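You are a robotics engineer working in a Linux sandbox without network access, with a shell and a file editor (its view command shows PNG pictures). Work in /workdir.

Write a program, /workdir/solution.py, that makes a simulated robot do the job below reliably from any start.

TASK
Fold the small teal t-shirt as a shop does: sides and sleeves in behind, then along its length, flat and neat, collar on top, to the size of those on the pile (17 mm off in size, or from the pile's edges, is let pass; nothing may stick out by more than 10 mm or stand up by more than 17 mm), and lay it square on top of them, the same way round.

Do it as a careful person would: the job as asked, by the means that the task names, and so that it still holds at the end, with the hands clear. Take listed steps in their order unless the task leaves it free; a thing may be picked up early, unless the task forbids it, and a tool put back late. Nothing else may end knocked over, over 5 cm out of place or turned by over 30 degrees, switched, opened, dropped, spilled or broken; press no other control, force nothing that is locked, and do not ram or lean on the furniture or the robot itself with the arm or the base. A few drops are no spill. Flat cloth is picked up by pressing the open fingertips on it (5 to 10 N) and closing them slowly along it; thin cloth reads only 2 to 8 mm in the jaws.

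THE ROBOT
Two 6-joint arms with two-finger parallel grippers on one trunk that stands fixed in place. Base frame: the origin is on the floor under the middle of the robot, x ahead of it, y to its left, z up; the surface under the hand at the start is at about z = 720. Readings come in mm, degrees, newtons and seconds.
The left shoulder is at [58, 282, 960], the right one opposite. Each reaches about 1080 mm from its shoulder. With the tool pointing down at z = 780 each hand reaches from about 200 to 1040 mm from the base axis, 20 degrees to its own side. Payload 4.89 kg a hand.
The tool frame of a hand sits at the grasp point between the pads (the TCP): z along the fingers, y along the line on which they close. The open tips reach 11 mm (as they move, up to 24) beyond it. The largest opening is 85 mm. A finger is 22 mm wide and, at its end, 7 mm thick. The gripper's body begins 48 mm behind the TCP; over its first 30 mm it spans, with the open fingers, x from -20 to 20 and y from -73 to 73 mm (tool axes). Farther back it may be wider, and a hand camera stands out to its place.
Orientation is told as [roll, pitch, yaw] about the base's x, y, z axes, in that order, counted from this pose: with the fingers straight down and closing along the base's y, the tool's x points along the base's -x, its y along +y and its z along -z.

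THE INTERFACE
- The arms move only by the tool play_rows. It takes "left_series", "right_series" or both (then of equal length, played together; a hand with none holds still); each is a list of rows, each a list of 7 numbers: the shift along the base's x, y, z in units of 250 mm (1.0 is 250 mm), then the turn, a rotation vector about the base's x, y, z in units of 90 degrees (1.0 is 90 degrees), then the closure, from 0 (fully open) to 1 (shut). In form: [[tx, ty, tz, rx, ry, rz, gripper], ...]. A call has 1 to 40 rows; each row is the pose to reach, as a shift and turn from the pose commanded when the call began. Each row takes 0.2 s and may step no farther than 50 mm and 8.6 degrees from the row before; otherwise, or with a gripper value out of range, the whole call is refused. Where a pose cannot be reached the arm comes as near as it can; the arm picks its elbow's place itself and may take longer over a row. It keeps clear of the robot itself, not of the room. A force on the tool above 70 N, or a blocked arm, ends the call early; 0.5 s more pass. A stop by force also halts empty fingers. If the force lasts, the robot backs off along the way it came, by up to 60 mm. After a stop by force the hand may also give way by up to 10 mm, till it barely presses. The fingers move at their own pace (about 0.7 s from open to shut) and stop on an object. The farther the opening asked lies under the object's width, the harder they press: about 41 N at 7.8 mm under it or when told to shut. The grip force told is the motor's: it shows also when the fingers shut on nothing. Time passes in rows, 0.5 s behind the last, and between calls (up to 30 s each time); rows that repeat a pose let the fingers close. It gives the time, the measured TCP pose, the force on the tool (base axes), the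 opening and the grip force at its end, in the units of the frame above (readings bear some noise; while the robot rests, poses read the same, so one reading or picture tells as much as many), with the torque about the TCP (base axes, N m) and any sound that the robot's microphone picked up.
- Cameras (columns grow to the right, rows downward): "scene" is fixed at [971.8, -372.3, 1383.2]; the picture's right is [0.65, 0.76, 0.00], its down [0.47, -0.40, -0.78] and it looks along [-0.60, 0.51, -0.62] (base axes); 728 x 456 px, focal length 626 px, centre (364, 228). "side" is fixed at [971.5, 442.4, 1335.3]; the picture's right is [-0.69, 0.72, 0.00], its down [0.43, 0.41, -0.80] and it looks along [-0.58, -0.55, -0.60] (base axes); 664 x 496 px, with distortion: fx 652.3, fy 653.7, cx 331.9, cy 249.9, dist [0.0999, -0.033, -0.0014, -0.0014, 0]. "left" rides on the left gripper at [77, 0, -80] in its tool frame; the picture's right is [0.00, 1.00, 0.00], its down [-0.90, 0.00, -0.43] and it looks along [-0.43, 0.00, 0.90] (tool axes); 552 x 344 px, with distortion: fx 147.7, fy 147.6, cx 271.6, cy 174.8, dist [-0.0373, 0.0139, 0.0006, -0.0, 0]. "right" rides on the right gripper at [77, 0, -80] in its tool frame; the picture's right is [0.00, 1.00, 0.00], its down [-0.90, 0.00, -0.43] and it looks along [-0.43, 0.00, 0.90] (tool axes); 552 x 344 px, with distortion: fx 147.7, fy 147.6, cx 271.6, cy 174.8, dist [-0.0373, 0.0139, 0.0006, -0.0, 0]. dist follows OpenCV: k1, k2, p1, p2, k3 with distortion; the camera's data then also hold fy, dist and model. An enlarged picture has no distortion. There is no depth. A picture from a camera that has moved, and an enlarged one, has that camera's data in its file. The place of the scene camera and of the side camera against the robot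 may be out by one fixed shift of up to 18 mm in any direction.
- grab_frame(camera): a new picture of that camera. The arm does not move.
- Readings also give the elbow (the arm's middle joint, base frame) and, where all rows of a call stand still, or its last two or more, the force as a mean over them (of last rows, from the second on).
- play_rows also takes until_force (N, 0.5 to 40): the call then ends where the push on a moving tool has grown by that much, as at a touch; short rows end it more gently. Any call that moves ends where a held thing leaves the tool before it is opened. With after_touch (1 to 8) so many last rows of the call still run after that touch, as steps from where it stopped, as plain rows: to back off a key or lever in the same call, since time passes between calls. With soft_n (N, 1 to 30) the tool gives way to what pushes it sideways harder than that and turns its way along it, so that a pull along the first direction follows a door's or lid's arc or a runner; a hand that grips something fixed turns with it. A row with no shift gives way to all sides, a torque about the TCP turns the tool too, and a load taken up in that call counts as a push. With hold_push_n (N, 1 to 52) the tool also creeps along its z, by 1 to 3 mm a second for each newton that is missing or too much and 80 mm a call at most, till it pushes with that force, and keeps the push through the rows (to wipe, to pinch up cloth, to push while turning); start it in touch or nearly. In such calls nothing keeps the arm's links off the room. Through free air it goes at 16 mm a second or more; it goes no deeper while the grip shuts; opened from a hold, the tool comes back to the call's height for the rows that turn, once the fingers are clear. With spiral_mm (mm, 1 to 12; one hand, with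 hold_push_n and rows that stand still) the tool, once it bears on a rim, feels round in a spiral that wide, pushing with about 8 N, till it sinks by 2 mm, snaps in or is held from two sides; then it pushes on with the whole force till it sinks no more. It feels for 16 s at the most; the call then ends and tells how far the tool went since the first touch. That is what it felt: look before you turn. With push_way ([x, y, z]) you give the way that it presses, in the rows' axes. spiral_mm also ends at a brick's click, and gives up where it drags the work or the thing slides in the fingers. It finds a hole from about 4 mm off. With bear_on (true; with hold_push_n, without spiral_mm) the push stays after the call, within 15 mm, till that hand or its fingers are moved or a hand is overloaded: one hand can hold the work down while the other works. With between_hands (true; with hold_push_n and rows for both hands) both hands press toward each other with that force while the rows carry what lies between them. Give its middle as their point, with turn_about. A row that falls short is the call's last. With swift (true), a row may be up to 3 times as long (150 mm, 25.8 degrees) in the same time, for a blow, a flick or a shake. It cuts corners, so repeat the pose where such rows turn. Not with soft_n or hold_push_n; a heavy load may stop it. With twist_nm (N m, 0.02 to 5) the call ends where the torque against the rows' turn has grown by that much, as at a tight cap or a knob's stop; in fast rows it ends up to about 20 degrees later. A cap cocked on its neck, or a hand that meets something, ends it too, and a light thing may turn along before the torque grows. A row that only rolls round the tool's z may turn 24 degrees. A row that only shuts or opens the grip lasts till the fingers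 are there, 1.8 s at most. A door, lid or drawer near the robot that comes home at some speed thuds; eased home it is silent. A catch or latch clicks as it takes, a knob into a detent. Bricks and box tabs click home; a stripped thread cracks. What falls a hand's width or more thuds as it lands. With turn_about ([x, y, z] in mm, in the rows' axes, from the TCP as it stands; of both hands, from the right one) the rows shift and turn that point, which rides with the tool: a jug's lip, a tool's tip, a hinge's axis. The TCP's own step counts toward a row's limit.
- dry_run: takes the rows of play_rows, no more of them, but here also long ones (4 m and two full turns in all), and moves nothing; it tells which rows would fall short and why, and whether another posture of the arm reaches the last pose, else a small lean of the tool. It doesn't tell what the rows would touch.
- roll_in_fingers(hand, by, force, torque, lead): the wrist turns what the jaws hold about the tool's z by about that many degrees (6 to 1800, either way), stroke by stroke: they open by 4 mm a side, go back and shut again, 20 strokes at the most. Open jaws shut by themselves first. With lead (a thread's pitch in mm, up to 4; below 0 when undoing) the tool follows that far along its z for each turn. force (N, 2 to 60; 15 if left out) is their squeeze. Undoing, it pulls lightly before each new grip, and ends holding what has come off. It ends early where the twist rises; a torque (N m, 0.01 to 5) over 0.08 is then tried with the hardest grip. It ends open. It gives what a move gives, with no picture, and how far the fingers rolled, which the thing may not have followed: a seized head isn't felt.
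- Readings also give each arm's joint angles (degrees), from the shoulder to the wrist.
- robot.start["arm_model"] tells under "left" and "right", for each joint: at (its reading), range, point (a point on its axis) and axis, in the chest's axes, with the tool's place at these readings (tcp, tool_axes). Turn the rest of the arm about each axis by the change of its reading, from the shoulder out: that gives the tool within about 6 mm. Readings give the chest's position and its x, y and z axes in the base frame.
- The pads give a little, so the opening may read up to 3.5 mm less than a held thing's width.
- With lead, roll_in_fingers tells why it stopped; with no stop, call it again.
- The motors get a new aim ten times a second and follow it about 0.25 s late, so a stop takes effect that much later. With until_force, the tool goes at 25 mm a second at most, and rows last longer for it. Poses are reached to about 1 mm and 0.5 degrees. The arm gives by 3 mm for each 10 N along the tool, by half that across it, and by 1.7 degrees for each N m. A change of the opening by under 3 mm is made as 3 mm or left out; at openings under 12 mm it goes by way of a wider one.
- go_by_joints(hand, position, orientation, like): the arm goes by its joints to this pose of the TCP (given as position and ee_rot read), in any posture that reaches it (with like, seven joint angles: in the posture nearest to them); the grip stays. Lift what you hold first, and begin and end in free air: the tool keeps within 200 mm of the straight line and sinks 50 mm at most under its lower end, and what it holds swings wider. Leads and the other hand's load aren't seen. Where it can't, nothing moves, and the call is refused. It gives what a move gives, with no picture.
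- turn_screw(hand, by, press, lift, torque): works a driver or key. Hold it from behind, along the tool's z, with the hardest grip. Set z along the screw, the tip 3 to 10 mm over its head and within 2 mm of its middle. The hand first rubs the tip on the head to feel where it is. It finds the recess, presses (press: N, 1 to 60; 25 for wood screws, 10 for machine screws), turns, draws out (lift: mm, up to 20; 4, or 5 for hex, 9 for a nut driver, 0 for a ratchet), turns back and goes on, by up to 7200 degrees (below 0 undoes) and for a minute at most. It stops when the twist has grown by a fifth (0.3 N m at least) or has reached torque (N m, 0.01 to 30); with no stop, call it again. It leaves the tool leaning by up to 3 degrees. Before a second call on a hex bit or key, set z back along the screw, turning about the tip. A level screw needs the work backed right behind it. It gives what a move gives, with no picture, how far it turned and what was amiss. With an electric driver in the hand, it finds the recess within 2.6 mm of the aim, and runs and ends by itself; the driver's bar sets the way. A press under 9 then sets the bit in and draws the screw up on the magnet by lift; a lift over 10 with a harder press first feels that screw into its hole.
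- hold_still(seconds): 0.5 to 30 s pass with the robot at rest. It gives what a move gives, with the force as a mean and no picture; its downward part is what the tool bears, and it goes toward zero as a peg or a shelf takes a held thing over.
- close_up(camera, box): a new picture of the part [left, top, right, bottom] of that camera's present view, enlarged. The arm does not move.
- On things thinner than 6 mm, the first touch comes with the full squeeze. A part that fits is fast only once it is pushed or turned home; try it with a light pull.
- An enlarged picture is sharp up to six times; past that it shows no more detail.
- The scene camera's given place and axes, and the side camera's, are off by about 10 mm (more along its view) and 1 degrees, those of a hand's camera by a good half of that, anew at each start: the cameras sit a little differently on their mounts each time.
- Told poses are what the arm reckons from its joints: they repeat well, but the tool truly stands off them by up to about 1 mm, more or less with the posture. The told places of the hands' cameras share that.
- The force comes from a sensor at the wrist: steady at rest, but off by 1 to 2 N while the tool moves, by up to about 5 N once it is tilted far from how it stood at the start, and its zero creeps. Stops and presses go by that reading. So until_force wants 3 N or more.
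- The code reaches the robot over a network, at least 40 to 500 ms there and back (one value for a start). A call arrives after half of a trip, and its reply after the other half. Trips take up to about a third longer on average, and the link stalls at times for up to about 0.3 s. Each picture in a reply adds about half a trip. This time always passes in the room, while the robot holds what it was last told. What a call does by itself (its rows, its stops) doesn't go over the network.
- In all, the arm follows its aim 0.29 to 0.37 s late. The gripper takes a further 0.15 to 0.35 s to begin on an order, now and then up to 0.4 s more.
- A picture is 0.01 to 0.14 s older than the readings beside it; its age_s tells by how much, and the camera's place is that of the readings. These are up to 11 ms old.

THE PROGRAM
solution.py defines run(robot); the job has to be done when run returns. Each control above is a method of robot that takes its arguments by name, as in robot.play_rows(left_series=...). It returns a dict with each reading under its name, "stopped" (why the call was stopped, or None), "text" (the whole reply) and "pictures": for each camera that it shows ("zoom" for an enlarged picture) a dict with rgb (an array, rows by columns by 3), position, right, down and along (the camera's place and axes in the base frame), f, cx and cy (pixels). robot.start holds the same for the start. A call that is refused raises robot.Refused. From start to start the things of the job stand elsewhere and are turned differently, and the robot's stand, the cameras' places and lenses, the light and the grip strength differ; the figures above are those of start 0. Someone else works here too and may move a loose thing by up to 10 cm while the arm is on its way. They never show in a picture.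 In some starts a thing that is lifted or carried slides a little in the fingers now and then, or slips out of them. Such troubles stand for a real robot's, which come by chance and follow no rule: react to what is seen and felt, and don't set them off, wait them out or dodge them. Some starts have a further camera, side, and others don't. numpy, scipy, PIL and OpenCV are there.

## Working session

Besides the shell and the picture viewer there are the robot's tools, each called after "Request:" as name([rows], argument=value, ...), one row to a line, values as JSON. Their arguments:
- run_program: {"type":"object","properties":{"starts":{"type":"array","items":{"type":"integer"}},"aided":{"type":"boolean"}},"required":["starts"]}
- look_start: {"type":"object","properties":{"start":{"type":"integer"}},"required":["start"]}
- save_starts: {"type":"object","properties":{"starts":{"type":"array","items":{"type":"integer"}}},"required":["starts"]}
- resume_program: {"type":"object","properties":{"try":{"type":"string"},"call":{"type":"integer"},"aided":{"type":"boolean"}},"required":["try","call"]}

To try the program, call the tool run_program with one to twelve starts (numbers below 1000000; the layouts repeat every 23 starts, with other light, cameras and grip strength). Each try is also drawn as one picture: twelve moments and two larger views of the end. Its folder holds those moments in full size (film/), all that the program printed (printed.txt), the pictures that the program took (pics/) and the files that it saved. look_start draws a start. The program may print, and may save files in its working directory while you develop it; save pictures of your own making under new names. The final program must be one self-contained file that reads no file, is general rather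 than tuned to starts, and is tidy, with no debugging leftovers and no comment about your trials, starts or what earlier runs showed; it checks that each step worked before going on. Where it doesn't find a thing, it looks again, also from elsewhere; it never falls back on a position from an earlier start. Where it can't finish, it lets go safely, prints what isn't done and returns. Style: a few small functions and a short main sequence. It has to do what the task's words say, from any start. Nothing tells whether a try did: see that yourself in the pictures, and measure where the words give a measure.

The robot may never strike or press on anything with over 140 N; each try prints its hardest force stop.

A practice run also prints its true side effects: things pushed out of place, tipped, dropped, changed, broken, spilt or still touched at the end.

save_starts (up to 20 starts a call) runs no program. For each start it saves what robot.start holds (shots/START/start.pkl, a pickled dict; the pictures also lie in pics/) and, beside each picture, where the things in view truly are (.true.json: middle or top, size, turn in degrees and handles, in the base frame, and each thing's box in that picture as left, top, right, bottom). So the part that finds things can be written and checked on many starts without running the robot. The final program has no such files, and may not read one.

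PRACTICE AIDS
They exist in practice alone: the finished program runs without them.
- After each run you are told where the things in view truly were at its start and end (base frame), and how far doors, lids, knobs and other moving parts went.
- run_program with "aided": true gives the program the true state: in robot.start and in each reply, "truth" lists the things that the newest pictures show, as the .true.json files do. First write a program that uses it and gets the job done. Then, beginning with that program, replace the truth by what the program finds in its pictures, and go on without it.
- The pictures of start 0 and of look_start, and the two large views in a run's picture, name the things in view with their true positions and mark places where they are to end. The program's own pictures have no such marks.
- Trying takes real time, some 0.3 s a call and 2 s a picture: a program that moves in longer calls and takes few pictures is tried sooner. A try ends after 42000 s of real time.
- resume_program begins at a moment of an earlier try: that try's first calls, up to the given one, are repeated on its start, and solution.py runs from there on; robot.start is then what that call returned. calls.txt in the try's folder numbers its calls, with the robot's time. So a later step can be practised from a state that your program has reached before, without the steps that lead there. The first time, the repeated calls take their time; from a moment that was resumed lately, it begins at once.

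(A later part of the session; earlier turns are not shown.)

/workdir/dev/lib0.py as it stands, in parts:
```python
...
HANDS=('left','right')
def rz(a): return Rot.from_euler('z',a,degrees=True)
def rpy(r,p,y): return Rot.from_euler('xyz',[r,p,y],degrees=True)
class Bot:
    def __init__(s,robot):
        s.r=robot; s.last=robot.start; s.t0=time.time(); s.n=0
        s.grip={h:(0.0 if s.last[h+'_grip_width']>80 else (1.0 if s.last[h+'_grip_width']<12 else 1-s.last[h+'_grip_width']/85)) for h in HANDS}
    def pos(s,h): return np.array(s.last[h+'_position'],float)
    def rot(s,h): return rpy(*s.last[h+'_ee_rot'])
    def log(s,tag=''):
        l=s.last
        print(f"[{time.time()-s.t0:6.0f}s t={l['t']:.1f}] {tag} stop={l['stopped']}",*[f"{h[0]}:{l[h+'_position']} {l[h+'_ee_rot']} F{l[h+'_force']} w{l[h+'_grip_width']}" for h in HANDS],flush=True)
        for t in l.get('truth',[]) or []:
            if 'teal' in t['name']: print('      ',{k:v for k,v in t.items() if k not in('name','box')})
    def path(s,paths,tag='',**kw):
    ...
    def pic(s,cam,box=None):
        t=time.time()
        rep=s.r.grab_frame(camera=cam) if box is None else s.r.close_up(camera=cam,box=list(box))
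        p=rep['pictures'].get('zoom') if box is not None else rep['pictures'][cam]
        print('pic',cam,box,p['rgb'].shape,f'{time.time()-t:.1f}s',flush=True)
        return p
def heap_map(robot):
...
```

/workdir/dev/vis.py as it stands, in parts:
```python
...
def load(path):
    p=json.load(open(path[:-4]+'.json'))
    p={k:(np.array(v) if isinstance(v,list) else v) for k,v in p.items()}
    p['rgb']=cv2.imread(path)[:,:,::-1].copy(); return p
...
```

View /workdir/dev/v.png

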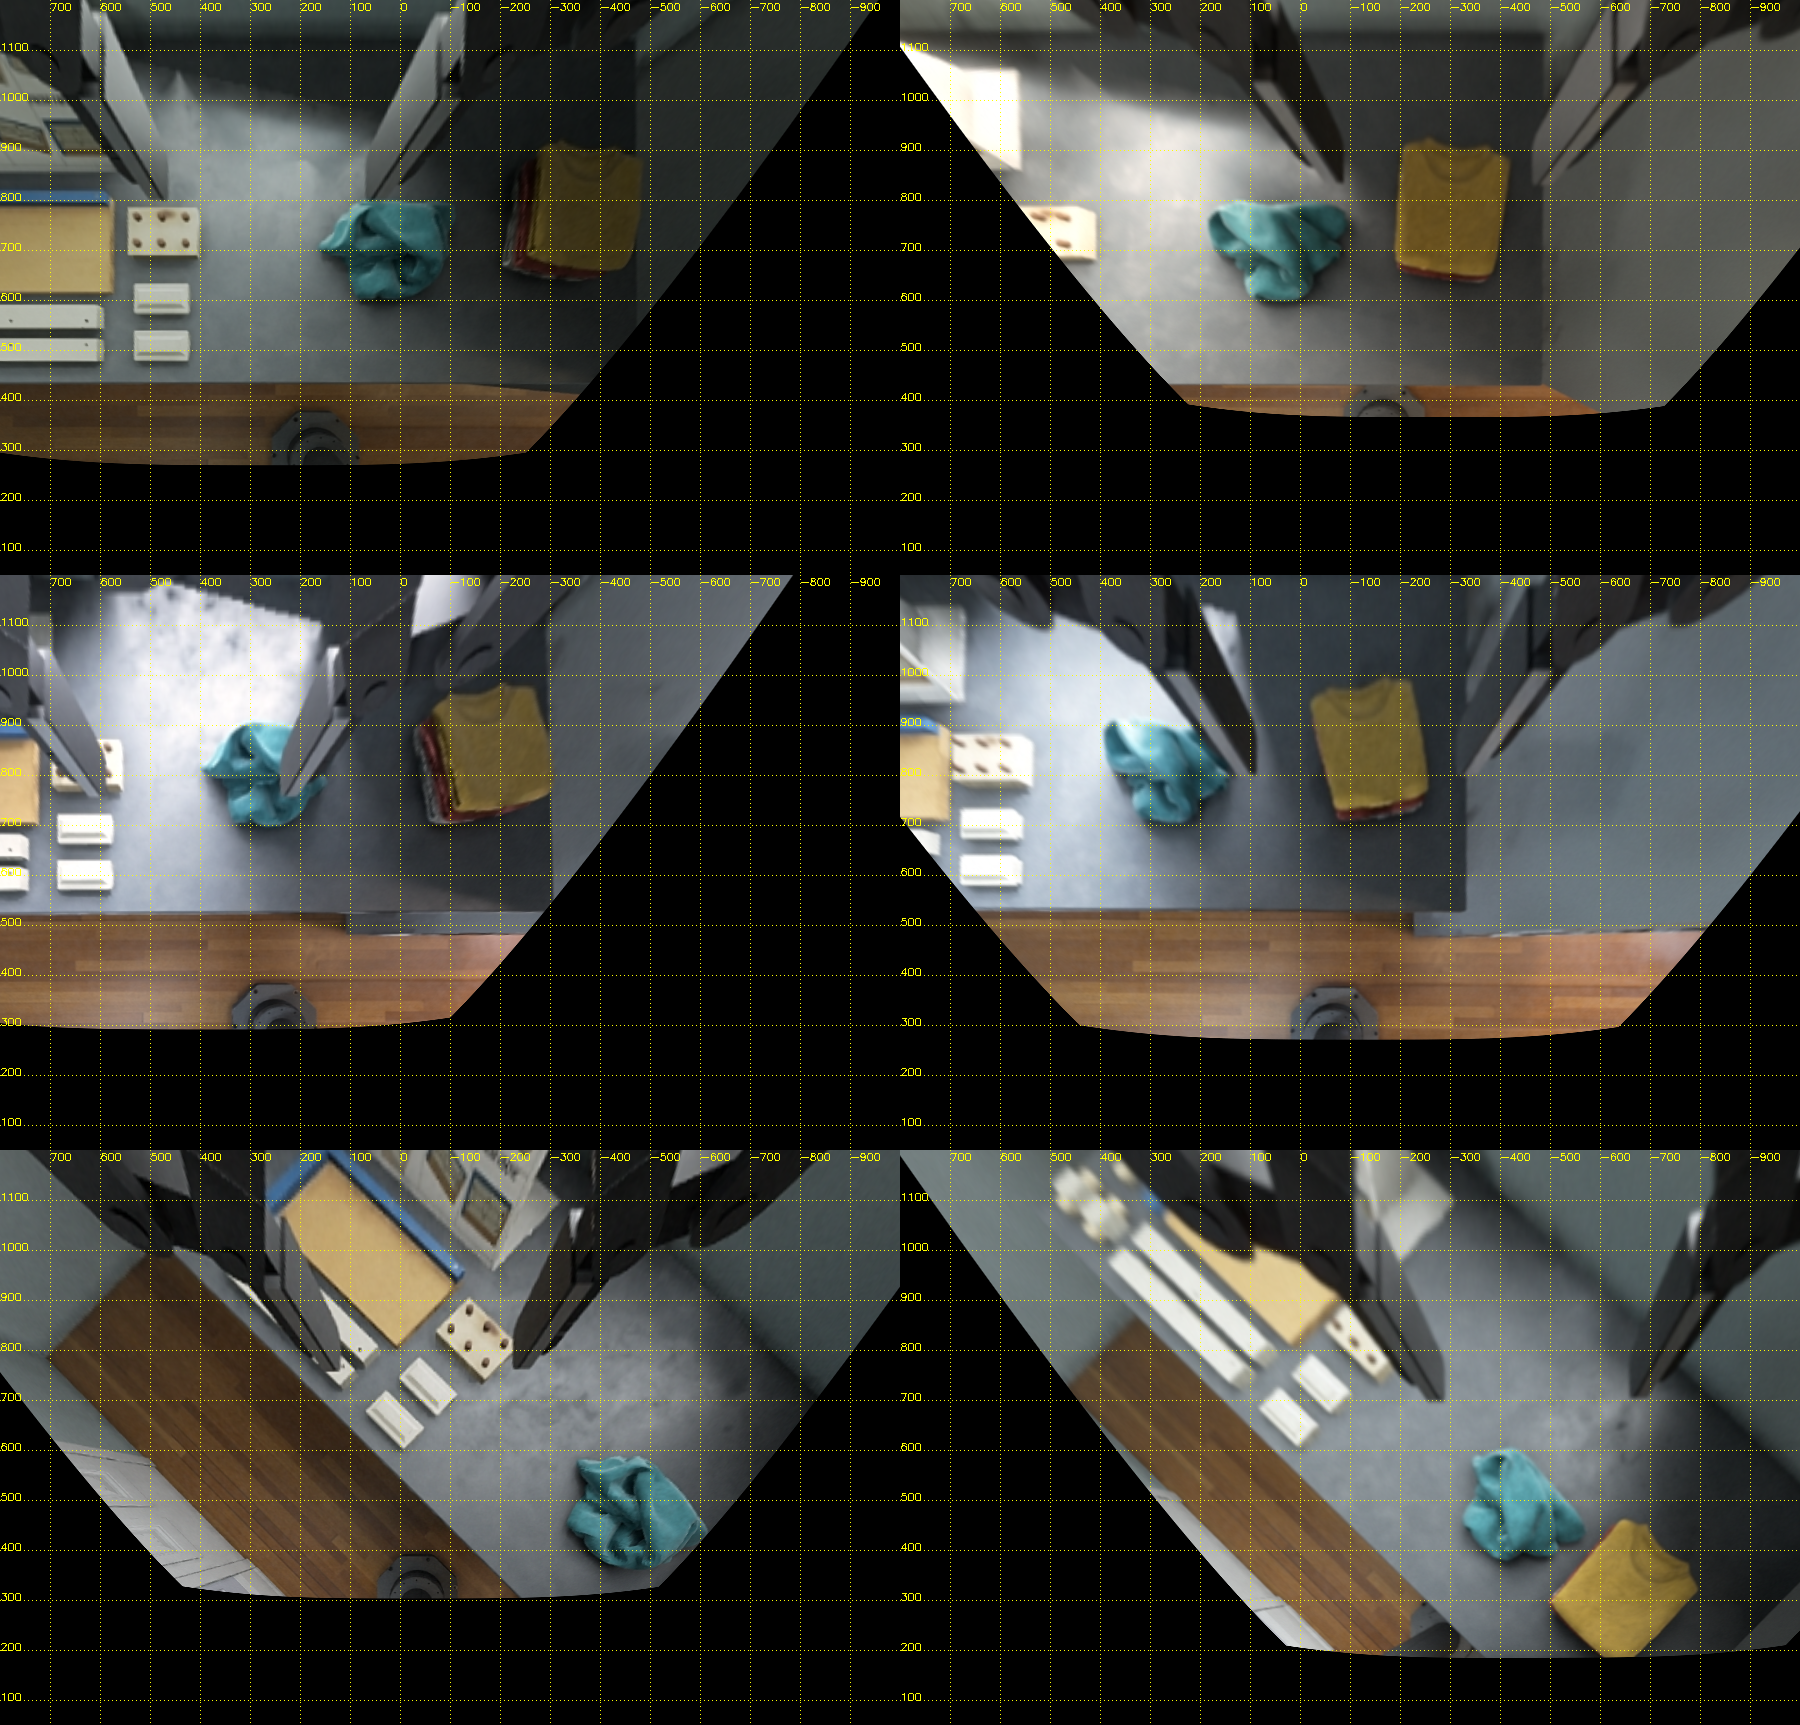

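Request:
save_starts(starts=[23,46,69,92,115,138,161,184,207,230,253])

```text
shots/23: start.pkl, pics/000_scene.true.json, pics/000_right.true.json, pics/000_left.true.json, pics/000_side.true.json
shots/46: start.pkl, pics/000_scene.true.json, pics/000_right.true.json, pics/000_left.true.json, pics/000_side.true.json
shots/69: start.pkl, pics/000_scene.true.json, pics/000_right.true.json, pics/000_left.true.json, pics/000_side.true.json
shots/92: start.pkl, pics/000_scene.true.json, pics/000_right.true.json, pics/000_left.true.json, pics/000_side.true.json
shots/115: start.pkl, pics/000_scene.true.json, pics/000_right.true.json, pics/000_left.true.json, pics/000_side.true.json
shots/138: start.pkl, pics/000_scene.true.json, pics/000_right.true.json, pics/000_left.true.json, pics/000_side.true.json
shots/161: start.pkl, pics/000_scene.true.json, pics/000_right.true.json, pics/000_left.true.json, pics/000_side.true.json
shots/184: start.pkl, pics/000_scene.true.json, pics/000_right.true.json, pics/000_left.true.json, pics/000_side.true.json
shots/207: start.pkl, pics/000_scene.true.json, pics/000_right.true.json, pics/000_left.true.json, pics/000_side.true.json
shots/230: start.pkl, pics/000_scene.true.json, pics/000_right.true.json, pics/000_left.true.json, pics/000_side.true.json
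shots/253: start.pkl, pics/000_scene.true.json, pics/000_right.true.json, pics/000_left.true.json, pics/000_side.true.json
```

```bash
cd /workdir; cat > dev/arm.py <<'E'
import numpy as np
def arm_points(hand,p,M):
    """elbow, wrist1, wrist centre and slack (mm of reach left)"""
    s=1 if hand=='left' else -1
    base=np.array([60,420*s,960.]); z=M[:,2]; W=p-242*z; d=W-base
    r=np.hypot(d[0],d[1]); a=np.arctan2(d[1],d[0])+s*np.arcsin(min(1,134/r))
    f=np.array([np.cos(a),np.sin(a),0]); l=np.array([-f[1],f[0],0])
    a5=np.cross(z,l); a5/=np.linalg.norm(a5)
    w1=W-100*a5+s*127*l
    u,v=(w1-base)@f,w1[2]-960; D=np.hypot(u,v); slack=817-D
    b=np.arctan2(v,u)+np.arccos(np.clip((425**2+D*D-392**2)/(2*425*D),-1,1))
    el=base+425*(np.cos(b)*f+[0,0,np.sin(b)])-s*7*l
    return el,w1,W,slack
E
python3 - <<'E'
import sys,pickle; sys.path.insert(0,'dev')
from arm import *; from lib0 import *
for s in (0,10,18):
    st=pickle.load(open(f'shots/{s}/start.pkl','rb'))
    for h in HANDS:
        M=np.diag([-1,1,-1.])
        print(s,h,[np.round(x) for x in arm_points(h,np.array(st[h+'_position']),M)],st[h+'_elbow'],np.round(np.array(st['arm_model'][h]['point'][4])+[0,0,960]))
for s in range(0,254,23):
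    st=pickle.load(open(f'shots/{s}/start.pkl','rb'))
    print(s,st['left_position'],list(st['pictures']),st['pictures']['scene']['position'],st['pictures']['left']['f'],int(st['pictures']['left']['rgb'].astype(int).sum()))
E
```

```text
0 left [array([  65.,  413., 1385.]), array([ 450.,  406., 1310.]), array([ 547.,  277., 1310.]), np.float64(293.0)] [65.0, 413.0, 1384.8] [ 450.  406. 1310.]
0 right [array([ 152., -409., 1375.]), array([ 527., -391., 1262.]), array([ 621., -259., 1262.]), np.float64(260.0)] [151.8, -409.0, 1375.0] [ 527. -391. 1262.]
10 left [array([ 214.,  315., 1342.]), array([ 541.,  110., 1278.]), array([ 558.,  -51., 1278.]), np.float64(162.0)] [214.0, 315.0, 1342.0] [ 542.  109. 1278.]
10 right [array([ -52., -286., 1347.]), array([ 210., -576., 1319.]), array([ 372., -565., 1319.]), np.float64(398.0)] [-52.0, -286.0, 1346.9] [ 210. -576. 1319.]
18 left [array([ 214.,  317., 1343.]), array([ 540.,  115., 1261.]), array([ 558.,  -45., 1261.]), np.float64(173.0)] [213.9, 317.0, 1343.0] [ 540.  115. 1261.]
18 right [array([ -37., -360., 1369.]), array([ 300., -540., 1281.]), array([ 448., -475., 1281.]), np.float64(399.0)] [-37.1, -359.9, 1369.1] [ 300. -540. 1281.]
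0 [547.3, 277.3, 1067.7] ['scene', 'right', 'left', 'side'] [ 971.8 -372.3 1383.2] 147.7 38044378
23 [522.3, 301.8, 1022.0] ['scene', 'right', 'left', 'side'] [ 823.  -249.8 1481.8] 147.7 61151057
46 [670.7, 333.0, 1066.1] ['scene', 'right', 'left', 'side'] [ 955.8  300.8 1518.7] 147.7 58377672
69 [591.1, 279.5, 1031.6] ['scene', 'right', 'left', 'side'] [ 928.7 -365.1 1407.3] 147.7 66572964
92 [557.0, 282.9, 1034.3] ['scene', 'right', 'left', 'side'] [ 124.1  458.5 1271.9] 147.7 59420359
115 [546.5, 319.8, 1017.2] ['scene', 'right', 'left', 'side'] [ 939.   443.2 1371.3] 147.7 53226968
138 [630.6, 282.5, 979.7] ['scene', 'right', 'left', 'side'] [ 921.8 -254.3 1400. ] 147.7 70066072
161 [676.5, 363.7, 997.8] ['scene', 'right', 'left', 'side'] [ 970.4 -377.3 1369.5] 147.7 58111718
184 [665.9, 292.8, 1003.9] ['scene', 'right', 'left', 'side'] [ 952.3  338.3 1455.1] 147.7 52577613
207 [552.2, 218.8, 1009.9] ['scene', 'right', 'left', 'side'] [ 132.7 -509.4 1302.2] 147.7 56623232
230 [622.6, 280.1, 1004.2] ['scene', 'right', 'left', 'side'] [ 987.5  118.4 1473. ] 147.7 73462321
253 [661.6, 341.1, 1080.7] ['scene', 'right', 'left', 'side'] [ 185.2  579.6 1314. ] 147.7 62052048
```

```bash
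cd /workdir; python3 - <<'E'
s=open('dev/lib0.py').read()
s=s.replace("""        print(f"[{time.time()-s.t0:6.0f}s t={l['t']:.1f}] {tag} stop={l['stopped']}",*[f"{h[0]}:{l[h+'_position']} {l[h+'_ee_rot']} F{l[h+'_force']} w{l[h+'_grip_width']}" for h in HANDS],flush=True)""",
"""        note(f"[{time.time()-s.t0:5.0f}s t={l['t']:.1f}] {tag} {(l['stopped'] or '')[:60]}",*[f"{h[0]}:{np.round(l[h+'_position']).astype(int)} {np.round(l[h+'_ee_rot']).astype(int)} F{l[h+'_force']} w{l[h+'_grip_width']}" for h in HANDS])""")
s=s.replace("""print('      ',{k:v for k,v in t.items() if k not in('name','box')})""","""note('      T',np.array(t['own_corners']).astype(int).tolist(),'neck',t['neck'],'open',t['lies_open'],'top',t['top_z'])""")
s=s.replace("""        print('pic',cam,box,p['rgb'].shape,f'{time.time()-t:.1f}s',flush=True)\n""","")
s=s.replace("class Bot:","""def note(*a):
    with open('log.txt','a') as f: print(*a,file=f)
def seg(a,b,n):
    d=(b[1]*a[1].inv()).as_rotvec()
    return [(np.array(a[0])+(np.array(b[0])-np.array(a[0]))*k/n,Rot.from_rotvec(d*k/n)*a[1],a[2]+(b[2]-a[2])*k/n) for k in range(1,n+1)]
class Bot:
    def now(s,h): return (s.pos(h),s.rot(h),s.grip[h])
    def way(s,ways,step=45,turn=8,tag='',**kw):
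        cur={h:s.now(h) for h in ways}; P={h:[] for h in ways}
        for i in range(len(next(iter(ways.values())))):
            n=1; G={}
            for h in ways:
                g=list(ways[h][i])+[None]*3; g=[cur[h][k] if g[k] is None else g[k] for k in range(3)]; G[h]=g
                st=step[i] if isinstance(step,list) else step
                n=max(n,int(np.ceil(np.linalg.norm(np.array(g[0])-cur[h][0])/st)),int(np.ceil(np.degrees((g[1]*cur[h][1].inv()).magnitude())/turn)))
            for h in ways: P[h]+=seg(cur[h],G[h],n); cur[h]=G[h]
        return s.path(P,tag,**kw)""")
open('dev/lib0.py','w').write(s)
E
cat dev/lib0.py > solution.py; cat >> solution.py <<'E'
IDS=[547,522,670,591,557,546,630,676,665,552,622,661]
def run(robot):
    b=Bot(robot)
    k=IDS.index(int(robot.start['left_position'][0]))
    A1=((702,146),0);A2=((700,140),-90);S1=((765,-70),0);S2=((775,-60),90);Sh=((790,-5),90);B=((792,20),90)
    L,R,mode=[(A1,S1,'L1'),(A1,S1,'L2'),(A2,S2,'L1'),(A2,S2,'L2'),(A2,Sh,'L1'),(A2,Sh,'L2'),(A2,S2,'fling'),(A2,S2,'shakeL2'),(A1,Sh,'fling'),(A1,S2,'shakeL1'),(A2,S2,'L1'),(A2,S2,'L2')][k]
    note(k,L,R,mode)
    G={'left':L,'right':R}
    b.way({h:[([*G[h][0],900],rz(G[h][1]),0.45),([*G[h][0],770],),([*G[h][0],744.5],)] for h in HANDS},step=[45,45,13],tag='down')
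    b.way({h:[(None,None,1)] if k%2==0 else [(None,None,.7),(None,None,1)] for h in HANDS},tag='close')
    d=np.linalg.norm(np.array(L[0])-R[0]); y0=90
    sg={'left':1,'right':-1}
    x0=700 if 'L2' not in mode else 500
    b.way({h:[([*G[h][0],830],),([x0,y0+sg[h]*d/2,1200],)] for h in HANDS},tag='lift')
    b.way({h:[([x0,y0+sg[h]*(d/2+70),1200],)] for h in HANDS},step=5,tag='stretch',until_force=3)
    d=b.pos('left')[1]-b.pos('right')[1]-6; note('d',d)
    P=lambda h,x,z:[x,y0+sg[h]*d/2,z]
    b.pic('scene'); b.pic('side'); b.pic('left')
    if 'shake' in mode:
        b.path({h:[(P(h,x0+dx,1200+dz),b.rot(h),1) for dx,dz in [(0,40),(0,-60),(0,40),(0,-60),(0,40),(0,0)]] for h in HANDS},tag='shake',swift=True)
    T=lambda h,t:rpy(0,-t,0)*rz(G[h][1])
    if 'L1' in mode:
        b.way({h:[(P(h,950,1180),T(h,45)),(P(h,900,1080),T(h,45)),(P(h,600,790),T(h,10)),(P(h,470,755),T(h,0))] for h in HANDS},tag='lay')
    elif 'L2' in mode:
        b.way({h:[(P(h,350,1180),),(P(h,370,850),),(P(h,480,780),),(P(h,900,760),T(h,-0))] for h in HANDS},tag='lay')
    else:
        b.way({h:[(P(h,480,1200),),(P(h,480,1200),)] for h in HANDS},tag='back')
        b.path({h:[(P(h,x,z),T(h,t),1) for x,z,t in [(560,1190,5),(700,1160,15),(800,1080,20),(780,950,15),(690,840,10),(600,780,5),(540,765,0),(500,760,0),(470,755,0)]] for h in HANDS},tag='fling',swift=True)
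    b.way({h:[(None,None,0.5)] for h in HANDS},tag='open')
    b.way({'left':[(b.pos('left')+[0,0,100],None,0),([630,y0+30,1130],rz(0))],'right':[(b.pos('right')+[0,0,100],None,0),([600,-260,1050],rz(0))]},tag='look')
    b.pic('left',[146,40,406,215]); b.pic('scene')
    b.pic('left',[146,40,406,215])
E
```

```text
(no output)
```

Request:
run_program(starts=[0,23,46,69,92,115,138,161,184,207,230,253])

```text
start 0: the program ran to its end; ended at 24 s after 13 calls; force stops 0; side effects: none; picture: runs/007_start0/film.png
truly, at the start (base frame, mm): small teal t-shirt middle [700.0, 25.0, 746.0], its own corners (two of the hem, then the upper outer ends) [[716.0, 13.0, 721.0], [699.0, 78.0, 721.0], [688.0, 119.0, 725.0], [743.0, -65.0, 721.0]], the middle of its top edge [732.0, 135.0, 721.0], 24% lying open; folded t-shirt middle [754.0, -290.0, 772.0], turned -97.0 degrees; folded t-shirt middle [752.0, -295.0, 751.0], turned -96.0 degrees; folded t-shirt middle [757.0, -303.0, 730.0], turned -99.0 degrees; walnut peg middle [700.0, 424.0, 737.0], turned -90.0 degrees; raised panel middle [505.0, 475.0, 729.0], turned -90.0 degrees; raised panel middle [597.0, 475.0, 729.0], turned -90.0 degrees; walnut peg middle [700.0, 470.0, 737.0], turned -90.0 degrees; walnut peg middle [750.0, 424.0, 737.0], turned -90.0 degrees; peg holder middle [725.0, 470.0, 729.0], turned -90.0 degrees; walnut peg middle [750.0, 470.0, 737.0], turned -90.0 degrees; walnut peg middle [700.0, 516.0, 737.0], turned -90.0 degrees
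truly, at the end (base frame, mm): small teal t-shirt middle [560.0, 87.0, 731.0], its own corners (two of the hem, then the upper outer ends) [[661.0, -83.0, 722.0], [730.0, 94.0, 722.0], [555.0, 213.0, 721.0], [448.0, -26.0, 728.0]], the middle of its top edge [495.0, 192.0, 741.0], 60% lying open; folded t-shirt middle [754.0, -290.0, 772.0], turned -97.0 degrees; folded t-shirt middle [752.0, -295.0, 751.0], turned -96.0 degrees; folded t-shirt middle [757.0, -303.0, 730.0], turned -99.0 degrees

start 23: the program ran to its end; ended at 25 s after 13 calls; force stops 0; side effects: none; picture: runs/007_start23/film.png
truly, at the start (base frame, mm): small teal t-shirt middle [700.0, 25.0, 746.0], its own corners (two of the hem, then the upper outer ends) [[716.0, 13.0, 721.0], [699.0, 78.0, 721.0], [688.0, 119.0, 725.0], [743.0, -65.0, 721.0]], the middle of its top edge [732.0, 135.0, 721.0], 24% lying open; raised panel middle [505.0, 475.0, 729.0], turned -90.0 degrees; raised panel middle [597.0, 475.0, 729.0], turned -90.0 degrees; walnut peg middle [700.0, 424.0, 737.0], turned -90.0 degrees; folded t-shirt middle [754.0, -290.0, 772.0], turned -97.0 degrees; walnut peg middle [700.0, 470.0, 737.0], turned -90.0 degrees; walnut peg middle [750.0, 424.0, 737.0], turned -90.0 degrees; folded t-shirt middle [752.0, -295.0, 751.0], turned -96.0 degrees; peg holder middle [725.0, 470.0, 729.0], turned -90.0 degrees; walnut peg middle [700.0, 516.0, 737.0], turned -90.0 degrees; walnut peg middle [750.0, 470.0, 737.0], turned -90.0 degrees; folded t-shirt middle [757.0, -303.0, 730.0], turned -99.0 degrees; walnut peg middle [750.0, 516.0, 737.0], turned -90.0 degrees
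truly, at the end (base frame, mm): small teal t-shirt middle [768.0, 113.0, 727.0], its own corners (two of the hem, then the upper outer ends) [[617.0, -54.0, 725.0], [545.0, 182.0, 723.0], [716.0, 252.0, 741.0], [873.0, -31.0, 721.0]], the middle of its top edge [936.0, 207.0, 727.0], 74% lying open; walnut peg middle [750.0, 424.0, 737.0], turned -90.0 degrees; folded t-shirt middle [754.0, -290.0, 772.0], turned -97.0 degrees; folded t-shirt middle [752.0, -295.0, 751.0], turned -96.0 degrees; walnut peg middle [700.0, 424.0, 737.0], turned -90.0 degrees; folded t-shirt middle [757.0, -303.0, 730.0], turned -99.0 degrees; walnut peg middle [750.0, 470.0, 737.0], turned -90.0 degrees; peg holder middle [725.0, 470.0, 729.0], turned -90.0 degrees; walnut peg middle [700.0, 470.0, 737.0], turned -90.0 degrees; walnut peg middle [700.0, 516.0, 737.0], turned -90.0 degrees; raised panel middle [597.0, 475.0, 729.0], turned -90.0 degrees

start 46: the program ran to its end; ended at 24 s after 13 calls; force stops 0; side effects: none; picture: runs/007_start46/film.png
truly, at the start (base frame, mm): small teal t-shirt middle [700.0, 25.0, 746.0], its own corners (two of the hem, then the upper outer ends) [[716.0, 13.0, 721.0], [699.0, 78.0, 721.0], [688.0, 119.0, 725.0], [743.0, -65.0, 721.0]], the middle of its top edge [732.0, 135.0, 721.0], 24% lying open; folded t-shirt middle [754.0, -290.0, 772.0], turned -97.0 degrees; folded t-shirt middle [752.0, -295.0, 751.0], turned -96.0 degrees; walnut peg middle [700.0, 424.0, 737.0], turned -90.0 degrees; walnut peg middle [750.0, 424.0, 737.0], turned -90.0 degrees; folded t-shirt middle [757.0, -303.0, 730.0], turned -99.0 degrees; walnut peg middle [700.0, 470.0, 737.0], turned -90.0 degrees; walnut peg middle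 [750.0, 470.0, 737.0], turned -90.0 degrees; peg holder middle [725.0, 470.0, 729.0], turned -90.0 degrees; raised panel middle [597.0, 475.0, 729.0], turned -90.0 degrees; walnut peg middle [700.0, 516.0, 737.0], turned -90.0 degrees; walnut peg middle [750.0, 516.0, 737.0], turned -90.0 degrees; raised panel middle [505.0, 475.0, 729.0], turned -90.0 degrees
truly, at the end (base frame, mm): small teal t-shirt middle [577.0, 121.0, 728.0], its own corners (two of the hem, then the upper outer ends) [[751.0, -42.0, 722.0], [781.0, 229.0, 740.0], [583.0, 292.0, 737.0], [505.0, -52.0, 737.0]], the middle of its top edge [499.0, 199.0, 733.0], 62% lying open; folded t-shirt middle [754.0, -290.0, 772.0], turned -97.0 degrees; folded t-shirt middle [752.0, -295.0, 751.0], turned -96.0 degrees; folded t-shirt middle [757.0, -303.0, 730.0], turned -99.0 degrees

start 69: the program ran to its end; ended at 26 s after 13 calls; force stops 0; side effects: none; picture: runs/007_start69/film.png
truly, at the start (base frame, mm): small teal t-shirt middle [700.0, 25.0, 746.0], its own corners (two of the hem, then the upper outer ends) [[716.0, 13.0, 721.0], [699.0, 78.0, 721.0], [688.0, 119.0, 725.0], [743.0, -65.0, 721.0]], the middle of its top edge [732.0, 135.0, 721.0], 24% lying open; walnut peg middle [700.0, 424.0, 737.0], turned -90.0 degrees; raised panel middle [597.0, 475.0, 729.0], turned -90.0 degrees; walnut peg middle [750.0, 424.0, 737.0], turned -90.0 degrees; walnut peg middle [700.0, 470.0, 737.0], turned -90.0 degrees; raised panel middle [505.0, 475.0, 729.0], turned -90.0 degrees; walnut peg middle [750.0, 470.0, 737.0], turned -90.0 degrees; peg holder middle [725.0, 470.0, 729.0], turned -90.0 degrees; walnut peg middle [700.0, 516.0, 737.0],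 turned -90.0 degrees; folded t-shirt middle [754.0, -290.0, 772.0], turned -97.0 degrees; walnut peg middle [750.0, 516.0, 737.0], turned -90.0 degrees; folded t-shirt middle [752.0, -295.0, 751.0], turned -96.0 degrees; folded t-shirt middle [757.0, -303.0, 730.0], turned -99.0 degrees
truly, at the end (base frame, mm): small teal t-shirt middle [775.0, 108.0, 729.0], its own corners (two of the hem, then the upper outer ends) [[614.0, -78.0, 723.0], [551.0, 164.0, 737.0], [737.0, 219.0, 734.0], [889.0, -51.0, 721.0]], the middle of its top edge [920.0, 195.0, 722.0], 66% lying open; walnut peg middle [750.0, 424.0, 737.0], turned -90.0 degrees; folded t-shirt middle [754.0, -290.0, 772.0], turned -97.0 degrees; folded t-shirt middle [752.0, -295.0, 751.0], turned -96.0 degrees; walnut peg middle [700.0, 424.0, 737.0], turned -90.0 degrees; folded t-shirt middle [757.0, -303.0, 730.0], turned -99.0 degrees; walnut peg middle [750.0, 470.0, 737.0], turned -90.0 degrees; peg holder middle [725.0, 470.0, 729.0], turned -90.0 degrees; walnut peg middle [700.0, 470.0, 737.0], turned -90.0 degrees; walnut peg middle [750.0, 516.0, 737.0], turned -90.0 degrees; walnut peg middle [700.0, 516.0, 737.0], turned -90.0 degrees; raised panel middle [597.0, 475.0, 729.0], turned -90.0 degrees

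start 92: the program ran to its end; ended at 27 s after 13 calls; force stops 0; side effects: none; picture: runs/007_start92/film.png
truly, at the start (base frame, mm): small teal t-shirt middle [700.0, 25.0, 746.0], its own corners (two of the hem, then the upper outer ends) [[716.0, 13.0, 721.0], [699.0, 78.0, 721.0], [688.0, 119.0, 725.0], [743.0, -65.0, 721.0]], the middle of its top edge [732.0, 135.0, 721.0], 24% lying open; walnut peg middle [700.0, 424.0, 737.0], turned -90.0 degrees; raised panel middle [597.0, 475.0, 729.0], turned -90.0 degrees; raised panel middle [505.0, 475.0, 729.0], turned -90.0 degrees; walnut peg middle [700.0, 470.0, 737.0], turned -90.0 degrees; walnut peg middle [750.0, 424.0, 737.0], turned -90.0 degrees; folded t-shirt middle [754.0, -290.0, 772.0], turned -97.0 degrees; peg holder middle [725.0, 470.0, 729.0], turned -90.0 degrees; walnut peg middle [750.0, 470.0, 737.0], turned -90.0 degrees; walnut peg middle [700.0, 516.0, 737.0], turned -90.0 degrees; folded t-shirt middle [752.0, -295.0, 751.0], turned -96.0 degrees; walnut peg middle [750.0, 516.0, 737.0], turned -90.0 degrees; folded t-shirt middle [757.0, -303.0, 730.0], turned -99.0 degrees
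truly, at the end (base frame, mm): small teal t-shirt middle [582.0, 106.0, 731.0], its own corners (two of the hem, then the upper outer ends) [[769.0, -30.0, 722.0], [753.0, 247.0, 722.0], [575.0, 183.0, 736.0], [535.0, -64.0, 741.0]], the middle of its top edge [504.0, 182.0, 751.0], 56% lying open; folded t-shirt middle [754.0, -290.0, 772.0], turned -97.0 degrees; folded t-shirt middle [752.0, -295.0, 751.0], turned -96.0 degrees; folded t-shirt middle [757.0, -303.0, 730.0], turned -99.0 degrees

start 115: the program ran to its end; ended at 22 s after 13 calls; force stops 0; side effects: none; picture: runs/007_start115/film.png
truly, at the start (base frame, mm): small teal t-shirt middle [700.0, 25.0, 746.0], its own corners (two of the hem, then the upper outer ends) [[716.0, 13.0, 721.0], [699.0, 78.0, 721.0], [688.0, 119.0, 725.0], [743.0, -65.0, 721.0]], the middle of its top edge [732.0, 135.0, 721.0], 24% lying open; raised panel middle [505.0, 475.0, 729.0], turned -90.0 degrees; raised panel middle [597.0, 475.0, 729.0], turned -90.0 degrees; walnut peg middle [700.0, 424.0, 737.0], turned -90.0 degrees; walnut peg middle [700.0, 470.0, 737.0], turned -90.0 degrees; walnut peg middle [750.0, 424.0, 737.0], turned -90.0 degrees; folded t-shirt middle [754.0, -290.0, 772.0], turned -97.0 degrees; peg holder middle [725.0, 470.0, 729.0], turned -90.0 degrees; walnut peg middle [700.0, 516.0, 737.0], turned -90.0 degrees; walnut peg middle [750.0, 470.0, 737.0], turned -90.0 degrees; folded t-shirt middle [752.0, -295.0, 751.0], turned -96.0 degrees; walnut peg middle [750.0, 516.0, 737.0], turned -90.0 degrees; folded t-shirt middle [757.0, -303.0, 730.0], turned -99.0 degrees
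truly, at the end (base frame, mm): small teal t-shirt middle [764.0, 86.0, 730.0], its own corners (two of the hem, then the upper outer ends) [[581.0, -63.0, 725.0], [544.0, 119.0, 722.0], [741.0, 213.0, 722.0], [833.0, -70.0, 721.0]], the middle of its top edge [903.0, 162.0, 722.0], 60% lying open; walnut peg middle [750.0, 424.0, 737.0], turned -90.0 degrees; folded t-shirt middle [754.0, -290.0, 772.0], turned -97.0 degrees; folded t-shirt middle [752.0, -295.0, 751.0], turned -96.0 degrees; walnut peg middle [700.0, 424.0, 737.0], turned -90.0 degrees; folded t-shirt middle [757.0, -303.0, 730.0], turned -99.0 degrees; walnut peg middle [750.0, 470.0, 737.0], turned -90.0 degrees; peg holder middle [725.0, 470.0, 729.0], turned -90.0 degrees; walnut peg middle [700.0, 470.0, 737.0], turned -90.0 degrees; walnut peg middle [750.0, 516.0, 737.0], turned -90.0 degrees; walnut peg middle [700.0, 516.0, 737.0], turned -90.0 degrees; raised panel middle [597.0, 475.0, 729.0], turned -90.0 degrees

start 138: the program ran to its end; ended at 24 s after 14 calls; force stops 0; side effects: none; picture: runs/007_start138/film.png
truly, at the start (base frame, mm): small teal t-shirt middle [700.0, 25.0, 746.0], its own corners (two of the hem, then the upper outer ends) [[716.0, 13.0, 721.0], [699.0, 78.0, 721.0], [688.0, 119.0, 725.0], [743.0, -65.0, 721.0]], the middle of its top edge [732.0, 135.0, 721.0], 24% lying open; walnut peg middle [700.0, 424.0, 737.0], turned -90.0 degrees; walnut peg middle [750.0, 424.0, 737.0], turned -90.0 degrees; walnut peg middle [700.0, 470.0, 737.0], turned -90.0 degrees; raised panel middle [597.0, 475.0, 729.0], turned -90.0 degrees; walnut peg middle [750.0, 470.0, 737.0], turned -90.0 degrees; peg holder middle [725.0,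 470.0, 729.0], turned -90.0 degrees; raised panel middle [505.0, 475.0, 729.0], turned -90.0 degrees; walnut peg middle [700.0, 516.0, 737.0], turned -90.0 degrees; walnut peg middle [750.0, 516.0, 737.0], turned -90.0 degrees; folded t-shirt middle [754.0, -290.0, 772.0], turned -97.0 degrees; folded t-shirt middle [752.0, -295.0, 751.0], turned -96.0 degrees; folded t-shirt middle [757.0, -303.0, 730.0], turned -99.0 degrees
truly, at the end (base frame, mm): small teal t-shirt middle [555.0, 124.0, 730.0], its own corners (two of the hem, then the upper outer ends) [[608.0, -56.0, 730.0], [618.0, 248.0, 726.0], [588.0, 268.0, 737.0], [509.0, -38.0, 744.0]], the middle of its top edge [500.0, 217.0, 741.0], 46% lying open; folded t-shirt middle [754.0, -290.0, 772.0], turned -97.0 degrees; folded t-shirt middle [752.0, -295.0, 751.0], turned -96.0 degrees; folded t-shirt middle [757.0, -303.0, 730.0], turned -99.0 degrees

start 161: the program ran to its end; ended at 35 s after 14 calls; force stops 0; side effects: none; picture: runs/007_start161/film.png
truly, at the start (base frame, mm): small teal t-shirt middle [700.0, 25.0, 746.0], its own corners (two of the hem, then the upper outer ends) [[716.0, 13.0, 721.0], [699.0, 78.0, 721.0], [688.0, 119.0, 725.0], [743.0, -65.0, 721.0]], the middle of its top edge [732.0, 135.0, 721.0], 24% lying open; walnut peg middle [700.0, 424.0, 737.0], turned -90.0 degrees; walnut peg middle [750.0, 424.0, 737.0], turned -90.0 degrees; walnut peg middle [700.0, 470.0, 737.0], turned -90.0 degrees; walnut peg middle [750.0, 470.0, 737.0], turned -90.0 degrees; peg holder middle [725.0, 470.0, 729.0], turned -90.0 degrees; walnut peg middle [700.0, 516.0, 737.0], turned -90.0 degrees; raised panel middle [597.0, 475.0, 729.0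], turned -90.0 degrees; walnut peg middle [750.0, 516.0, 737.0], turned -90.0 degrees; raised panel middle [505.0, 475.0, 729.0], turned -90.0 degrees; folded t-shirt middle [754.0, -290.0, 772.0], turned -97.0 degrees; folded t-shirt middle [752.0, -295.0, 751.0], turned -96.0 degrees; folded t-shirt middle [757.0, -303.0, 730.0], turned -99.0 degrees
truly, at the end (base frame, mm): small teal t-shirt middle [778.0, 114.0, 729.0], its own corners (two of the hem, then the upper outer ends) [[629.0, -82.0, 724.0], [552.0, 162.0, 732.0], [746.0, 240.0, 721.0], [880.0, -34.0, 721.0]], the middle of its top edge [891.0, 219.0, 722.0], 66% lying open; walnut peg middle [750.0, 424.0, 737.0], turned -90.0 degrees; folded t-shirt middle [754.0, -290.0, 772.0], turned -97.0 degrees; folded t-shirt middle [752.0, -295.0, 751.0], turned -96.0 degrees; walnut peg middle [700.0, 424.0, 737.0], turned -90.0 degrees; walnut peg middle [750.0, 470.0, 737.0], turned -90.0 degrees; folded t-shirt middle [757.0, -303.0, 730.0], turned -99.0 degrees; peg holder middle [725.0, 470.0, 729.0], turned -90.0 degrees; walnut peg middle [700.0, 470.0, 737.0], turned -90.0 degrees; walnut peg middle [750.0, 516.0, 737.0], turned -90.0 degrees; walnut peg middle [700.0, 516.0, 737.0], turned -90.0 degrees; raised panel middle [597.0, 475.0, 729.0], turned -90.0 degrees

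start 184: the program ran to its end; ended at 22 s after 14 calls; force stops 0; side effects: none; picture: runs/007_start184/film.png
truly, at the start (base frame, mm): small teal t-shirt middle [700.0, 25.0, 746.0], its own corners (two of the hem, then the upper outer ends) [[716.0, 13.0, 721.0], [699.0, 78.0, 721.0], [688.0, 119.0, 725.0], [743.0, -65.0, 721.0]], the middle of its top edge [732.0, 135.0, 721.0], 24% lying open; folded t-shirt middle [754.0, -290.0, 772.0], turned -97.0 degrees; folded t-shirt middle [752.0, -295.0, 751.0], turned -96.0 degrees; folded t-shirt middle [757.0, -303.0, 730.0], turned -99.0 degrees; walnut peg middle [700.0, 424.0, 737.0], turned -90.0 degrees; walnut peg middle [750.0, 424.0, 737.0], turned -90.0 degrees; walnut peg middle [700.0, 470.0, 737.0], turned -90.0 degrees; walnut peg middle [750.0, 470.0, 737.0], turned -90.0 degrees; peg holder middle [725.0, 470.0, 729.0], turned -90.0 degrees; raised panel middle [597.0, 475.0, 729.0], turned -90.0 degrees; walnut peg middle [700.0, 516.0, 737.0], turned -90.0 degrees; walnut peg middle [750.0, 516.0, 737.0], turned -90.0 degrees; raised panel middle [505.0, 475.0, 729.0], turned -90.0 degrees
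truly, at the end (base frame, mm): small teal t-shirt middle [569.0, 97.0, 733.0], its own corners (two of the hem, then the upper outer ends) [[547.0, -41.0, 725.0], [538.0, 108.0, 725.0], [625.0, 193.0, 721.0], [533.0, -39.0, 730.0]], the middle of its top edge [495.0, 172.0, 744.0], 41% lying open; folded t-shirt middle [754.0, -290.0, 772.0], turned -97.0 degrees; folded t-shirt middle [752.0, -295.0, 751.0], turned -96.0 degrees; folded t-shirt middle [757.0, -303.0, 730.0], turned -99.0 degrees

start 207: the program ran to its end; ended at 31 s after 14 calls; force stops 0; side effects: none; picture: runs/007_start207/film.png
truly, at the start (base frame, mm): small teal t-shirt middle [700.0, 25.0, 746.0], its own corners (two of the hem, then the upper outer ends) [[716.0, 13.0, 721.0], [699.0, 78.0, 721.0], [688.0, 119.0, 725.0], [743.0, -65.0, 721.0]], the middle of its top edge [732.0, 135.0, 721.0], 24% lying open; folded t-shirt middle [754.0, -290.0, 772.0], turned -97.0 degrees; folded t-shirt middle [752.0, -295.0, 751.0], turned -96.0 degrees; folded t-shirt middle [757.0, -303.0, 730.0], turned -99.0 degrees; walnut peg middle [700.0, 424.0, 737.0], turned -90.0 degrees; raised panel middle [597.0, 475.0, 729.0], turned -90.0 degrees; raised panel middle [505.0, 475.0, 729.0], turned -90.0 degrees; walnut peg middle [750.0, 424.0, 737.0], turned -90.0 degrees; walnut peg middle [700.0, 470.0, 737.0], turned -90.0 degrees; peg holder middle [725.0, 470.0, 729.0], turned -90.0 degrees; walnut peg middle [750.0, 470.0, 737.0], turned -90.0 degrees; walnut peg middle [700.0, 516.0, 737.0], turned -90.0 degrees; walnut peg middle [750.0, 516.0, 737.0], turned -90.0 degrees
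truly, at the end (base frame, mm): small teal t-shirt middle [590.0, 102.0, 730.0], its own corners (two of the hem, then the upper outer ends) [[683.0, -51.0, 721.0], [781.0, 148.0, 722.0], [577.0, 223.0, 721.0], [503.0, -47.0, 736.0]], the middle of its top edge [493.0, 202.0, 745.0], 64% lying open; folded t-shirt middle [754.0, -290.0, 772.0], turned -97.0 degrees; folded t-shirt middle [752.0, -295.0, 751.0], turned -96.0 degrees; folded t-shirt middle [757.0, -303.0, 730.0], turned -99.0 degrees

start 230: the program ran to its end; ended at 27 s after 13 calls; force stops 0; side effects: none; picture: runs/007_start230/film.png
truly, at the start (base frame, mm): small teal t-shirt middle [700.0, 25.0, 746.0], its own corners (two of the hem, then the upper outer ends) [[716.0, 13.0, 721.0], [699.0, 78.0, 721.0], [688.0, 119.0, 725.0], [743.0, -65.0, 721.0]], the middle of its top edge [732.0, 135.0, 721.0], 24% lying open; walnut peg middle [700.0, 424.0, 737.0], turned -90.0 degrees; folded t-shirt middle [754.0, -290.0, 772.0], turned -97.0 degrees; walnut peg middle [750.0, 424.0, 737.0], turned -90.0 degrees; folded t-shirt middle [752.0, -295.0, 751.0], turned -96.0 degrees; walnut peg middle [700.0, 470.0, 737.0], turned -90.0 degrees; raised panel middle [597.0, 475.0, 729.0], turned -90.0 degrees; walnut peg middle [750.0, 470.0, 737.0], turned -90.0 degrees; peg holder middle [725.0, 470.0, 729.0], turned -90.0 degrees; folded t-shirt middle [757.0, -303.0, 730.0], turned -99.0 degrees; raised panel middle [505.0, 475.0, 729.0], turned -90.0 degrees; walnut peg middle [700.0, 516.0, 737.0], turned -90.0 degrees; walnut peg middle [750.0, 516.0, 737.0], turned -90.0 degrees
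truly, at the end (base frame, mm): small teal t-shirt middle [573.0, 123.0, 729.0], its own corners (two of the hem, then the upper outer ends) [[743.0, -41.0, 722.0], [777.0, 240.0, 722.0], [587.0, 234.0, 741.0], [506.0, -47.0, 742.0]], the middle of its top edge [499.0, 206.0, 750.0], 62% lying open; folded t-shirt middle [754.0, -290.0, 772.0], turned -97.0 degrees; folded t-shirt middle [752.0, -295.0, 751.0], turned -96.0 degrees; folded t-shirt middle [757.0, -303.0, 730.0], turned -99.0 degrees

start 253: the program ran to its end; ended at 26 s after 13 calls; force stops 0; side effects: none; picture: runs/007_start253/film.png
truly, at the start (base frame, mm): small teal t-shirt middle [700.0, 25.0, 746.0], its own corners (two of the hem, then the upper outer ends) [[716.0, 13.0, 721.0], [699.0, 78.0, 721.0], [688.0, 119.0, 725.0], [743.0, -65.0, 721.0]], the middle of its top edge [732.0, 135.0, 721.0], 24% lying open; folded t-shirt middle [754.0, -290.0, 772.0], turned -97.0 degrees; folded t-shirt middle [752.0, -295.0, 751.0], turned -96.0 degrees; walnut peg middle [700.0, 424.0, 737.0], turned -90.0 degrees; folded t-shirt middle [757.0, -303.0, 730.0], turned -99.0 degrees; walnut peg middle [750.0, 424.0, 737.0], turned -90.0 degrees; walnut peg middle [700.0, 470.0, 737.0], turned -90.0 degrees; walnut peg middle [750.0, 470.0, 737.0], turned -90.0 degrees; peg holder middle [725.0, 470.0, 729.0], turned -90.0 degrees; raised panel middle [597.0, 475.0, 729.0], turned -90.0 degrees; walnut peg middle [700.0, 516.0, 737.0], turned -90.0 degrees; walnut peg middle [750.0, 516.0, 737.0], turned -90.0 degrees; raised panel middle [505.0, 475.0, 729.0], turned -90.0 degrees
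truly, at the end (base frame, mm): small teal t-shirt middle [774.0, 107.0, 728.0], its own corners (two of the hem, then the upper outer ends) [[621.0, -90.0, 724.0], [545.0, 160.0, 737.0], [742.0, 239.0, 721.0], [876.0, -48.0, 721.0]], the middle of its top edge [898.0, 205.0, 722.0], 69% lying open; walnut peg middle [750.0, 424.0, 737.0], turned -90.0 degrees; folded t-shirt middle [754.0, -290.0, 772.0], turned -97.0 degrees; folded t-shirt middle [752.0, -295.0, 751.0], turned -96.0 degrees; walnut peg middle [700.0, 424.0, 737.0], turned -90.0 degrees; folded t-shirt middle [757.0, -303.0, 730.0], turned -99.0 degrees; walnut peg middle [750.0, 470.0, 737.0], turned -90.0 degrees; peg holder middle [725.0, 470.0, 729.0], turned -90.0 degrees; walnut peg middle [700.0, 470.0, 737.0], turned -90.0 degrees; walnut peg middle [750.0, 516.0, 737.0], turned -90.0 degrees; walnut peg middle [700.0, 516.0, 737.0], turned -90.0 degrees; raised panel middle [597.0, 475.0, 729.0], turned -90.0 degrees
```

```bash
cd /workdir; ls runs; ls runs/*_start23 runs/*_start23/pics; cat runs/*_start23/log.txt | cut -c1-200; for d in runs/007*; do echo $d $(tail -1 $d/log.txt | cut -c1-30); done
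```

```text
002_start1
004_start0
005_start0
005_start2
005_start3
005_start8
007_start0
007_start115
007_start138
007_start161
007_start184
007_start207
007_start23
007_start230
007_start253
007_start46
007_start69
007_start92
runs/007_start23:
calls.txt
film
film.png
log.txt
pics
printed.txt
solution.py

runs/007_start23/pics:
000_left.json
000_left.png
000_right.json
000_right.png
000_scene.json
000_scene.png
000_side.json
000_side.png
006_scene.json
006_scene.png
007_side.json
007_side.png
008_left.json
008_left.png
013_zoom.json
013_zoom.png
014_scene.json
014_scene.png
015_zoom.json
015_zoom.png
1 ((702, 146), 0) ((765, -70), 0) L2
[   43s t=3.2] down  l:[703 146 746] [0 0 0] F[-0.9, -0.1, 6.4] w47.5 r:[765 -70 745] [0 0 0] F[-0.2, -0.1, 1.5] w47.2
[  561s t=10.3] close  l:[703 145 749] [0 0 0] F[1.2, -0.6, 9.3] w6.8 r:[765 -70 747] [0 0 0] F[0.0, 2.0, 5.8] w6.8
[  738s t=13.6] lift  l:[ 499  203 1196] [0 0 0] F[0.7, -0.7, -0.2] w4.8 r:[ 500  -23 1197] [0 0 0] F[0.3, 1.1, -0.1] w6.5
[  798s t=15.1] stretch stopped in row 4 (left hand): the force on the tool changed  l:[ 499  213 1196] [0 0 0] F[0.5, -3.5, 0.4] w5.2 r:[ 500  -33 1197] [0 0 0] F[0.2, 3.0, -0.3] w6.8
d 240.29999999999998
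[ 1020s t=21.3] lay  l:[900 210 760] [0 0 0] F[0.0, -1.3, 0.6] w5.2 r:[900 -30 761] [0 0 0] F[0.0, 2.6, -0.1] w6.5
[ 1053s t=22.8] open  l:[900 210 760] [0 0 1] F[0.9, 0.0, 0.3] w43.2 r:[900 -30 761] [0 0 0] F[-0.1, 0.0, 0.0] w42.4
[ 1068s t=24.6] look  l:[900 210 827] [0 0 1] F[0.3, 0.1, 0.6] w71.2 r:[898 -31 805] [0 0 0] F[0.2, -0.2, 0.0] w71.5
runs/007_start0 [ 1087s t=22.4] look l:[ 630
runs/007_start115 [ 831s t=22.0] look l:[900 1
runs/007_start138 [ 866s t=22.8] look l:[ 630
runs/007_start161 [ 1309s t=34.0] look l:[900 2
runs/007_start184 [ 782s t=21.6] look l:[ 630
runs/007_start207 [ 1161s t=29.8] look l:[ 630
runs/007_start23 [ 1068s t=24.6] look l:[900 2
runs/007_start230 [ 987s t=26.0] look l:[ 630
runs/007_start253 [ 1044s t=25.5] look l:[901 2
runs/007_start46 [ 875s t=22.9] look l:[ 629
runs/007_start69 [ 1055s t=25.3] look l:[900 2
runs/007_start92 [ 974s t=26.4] look l:[ 630
```

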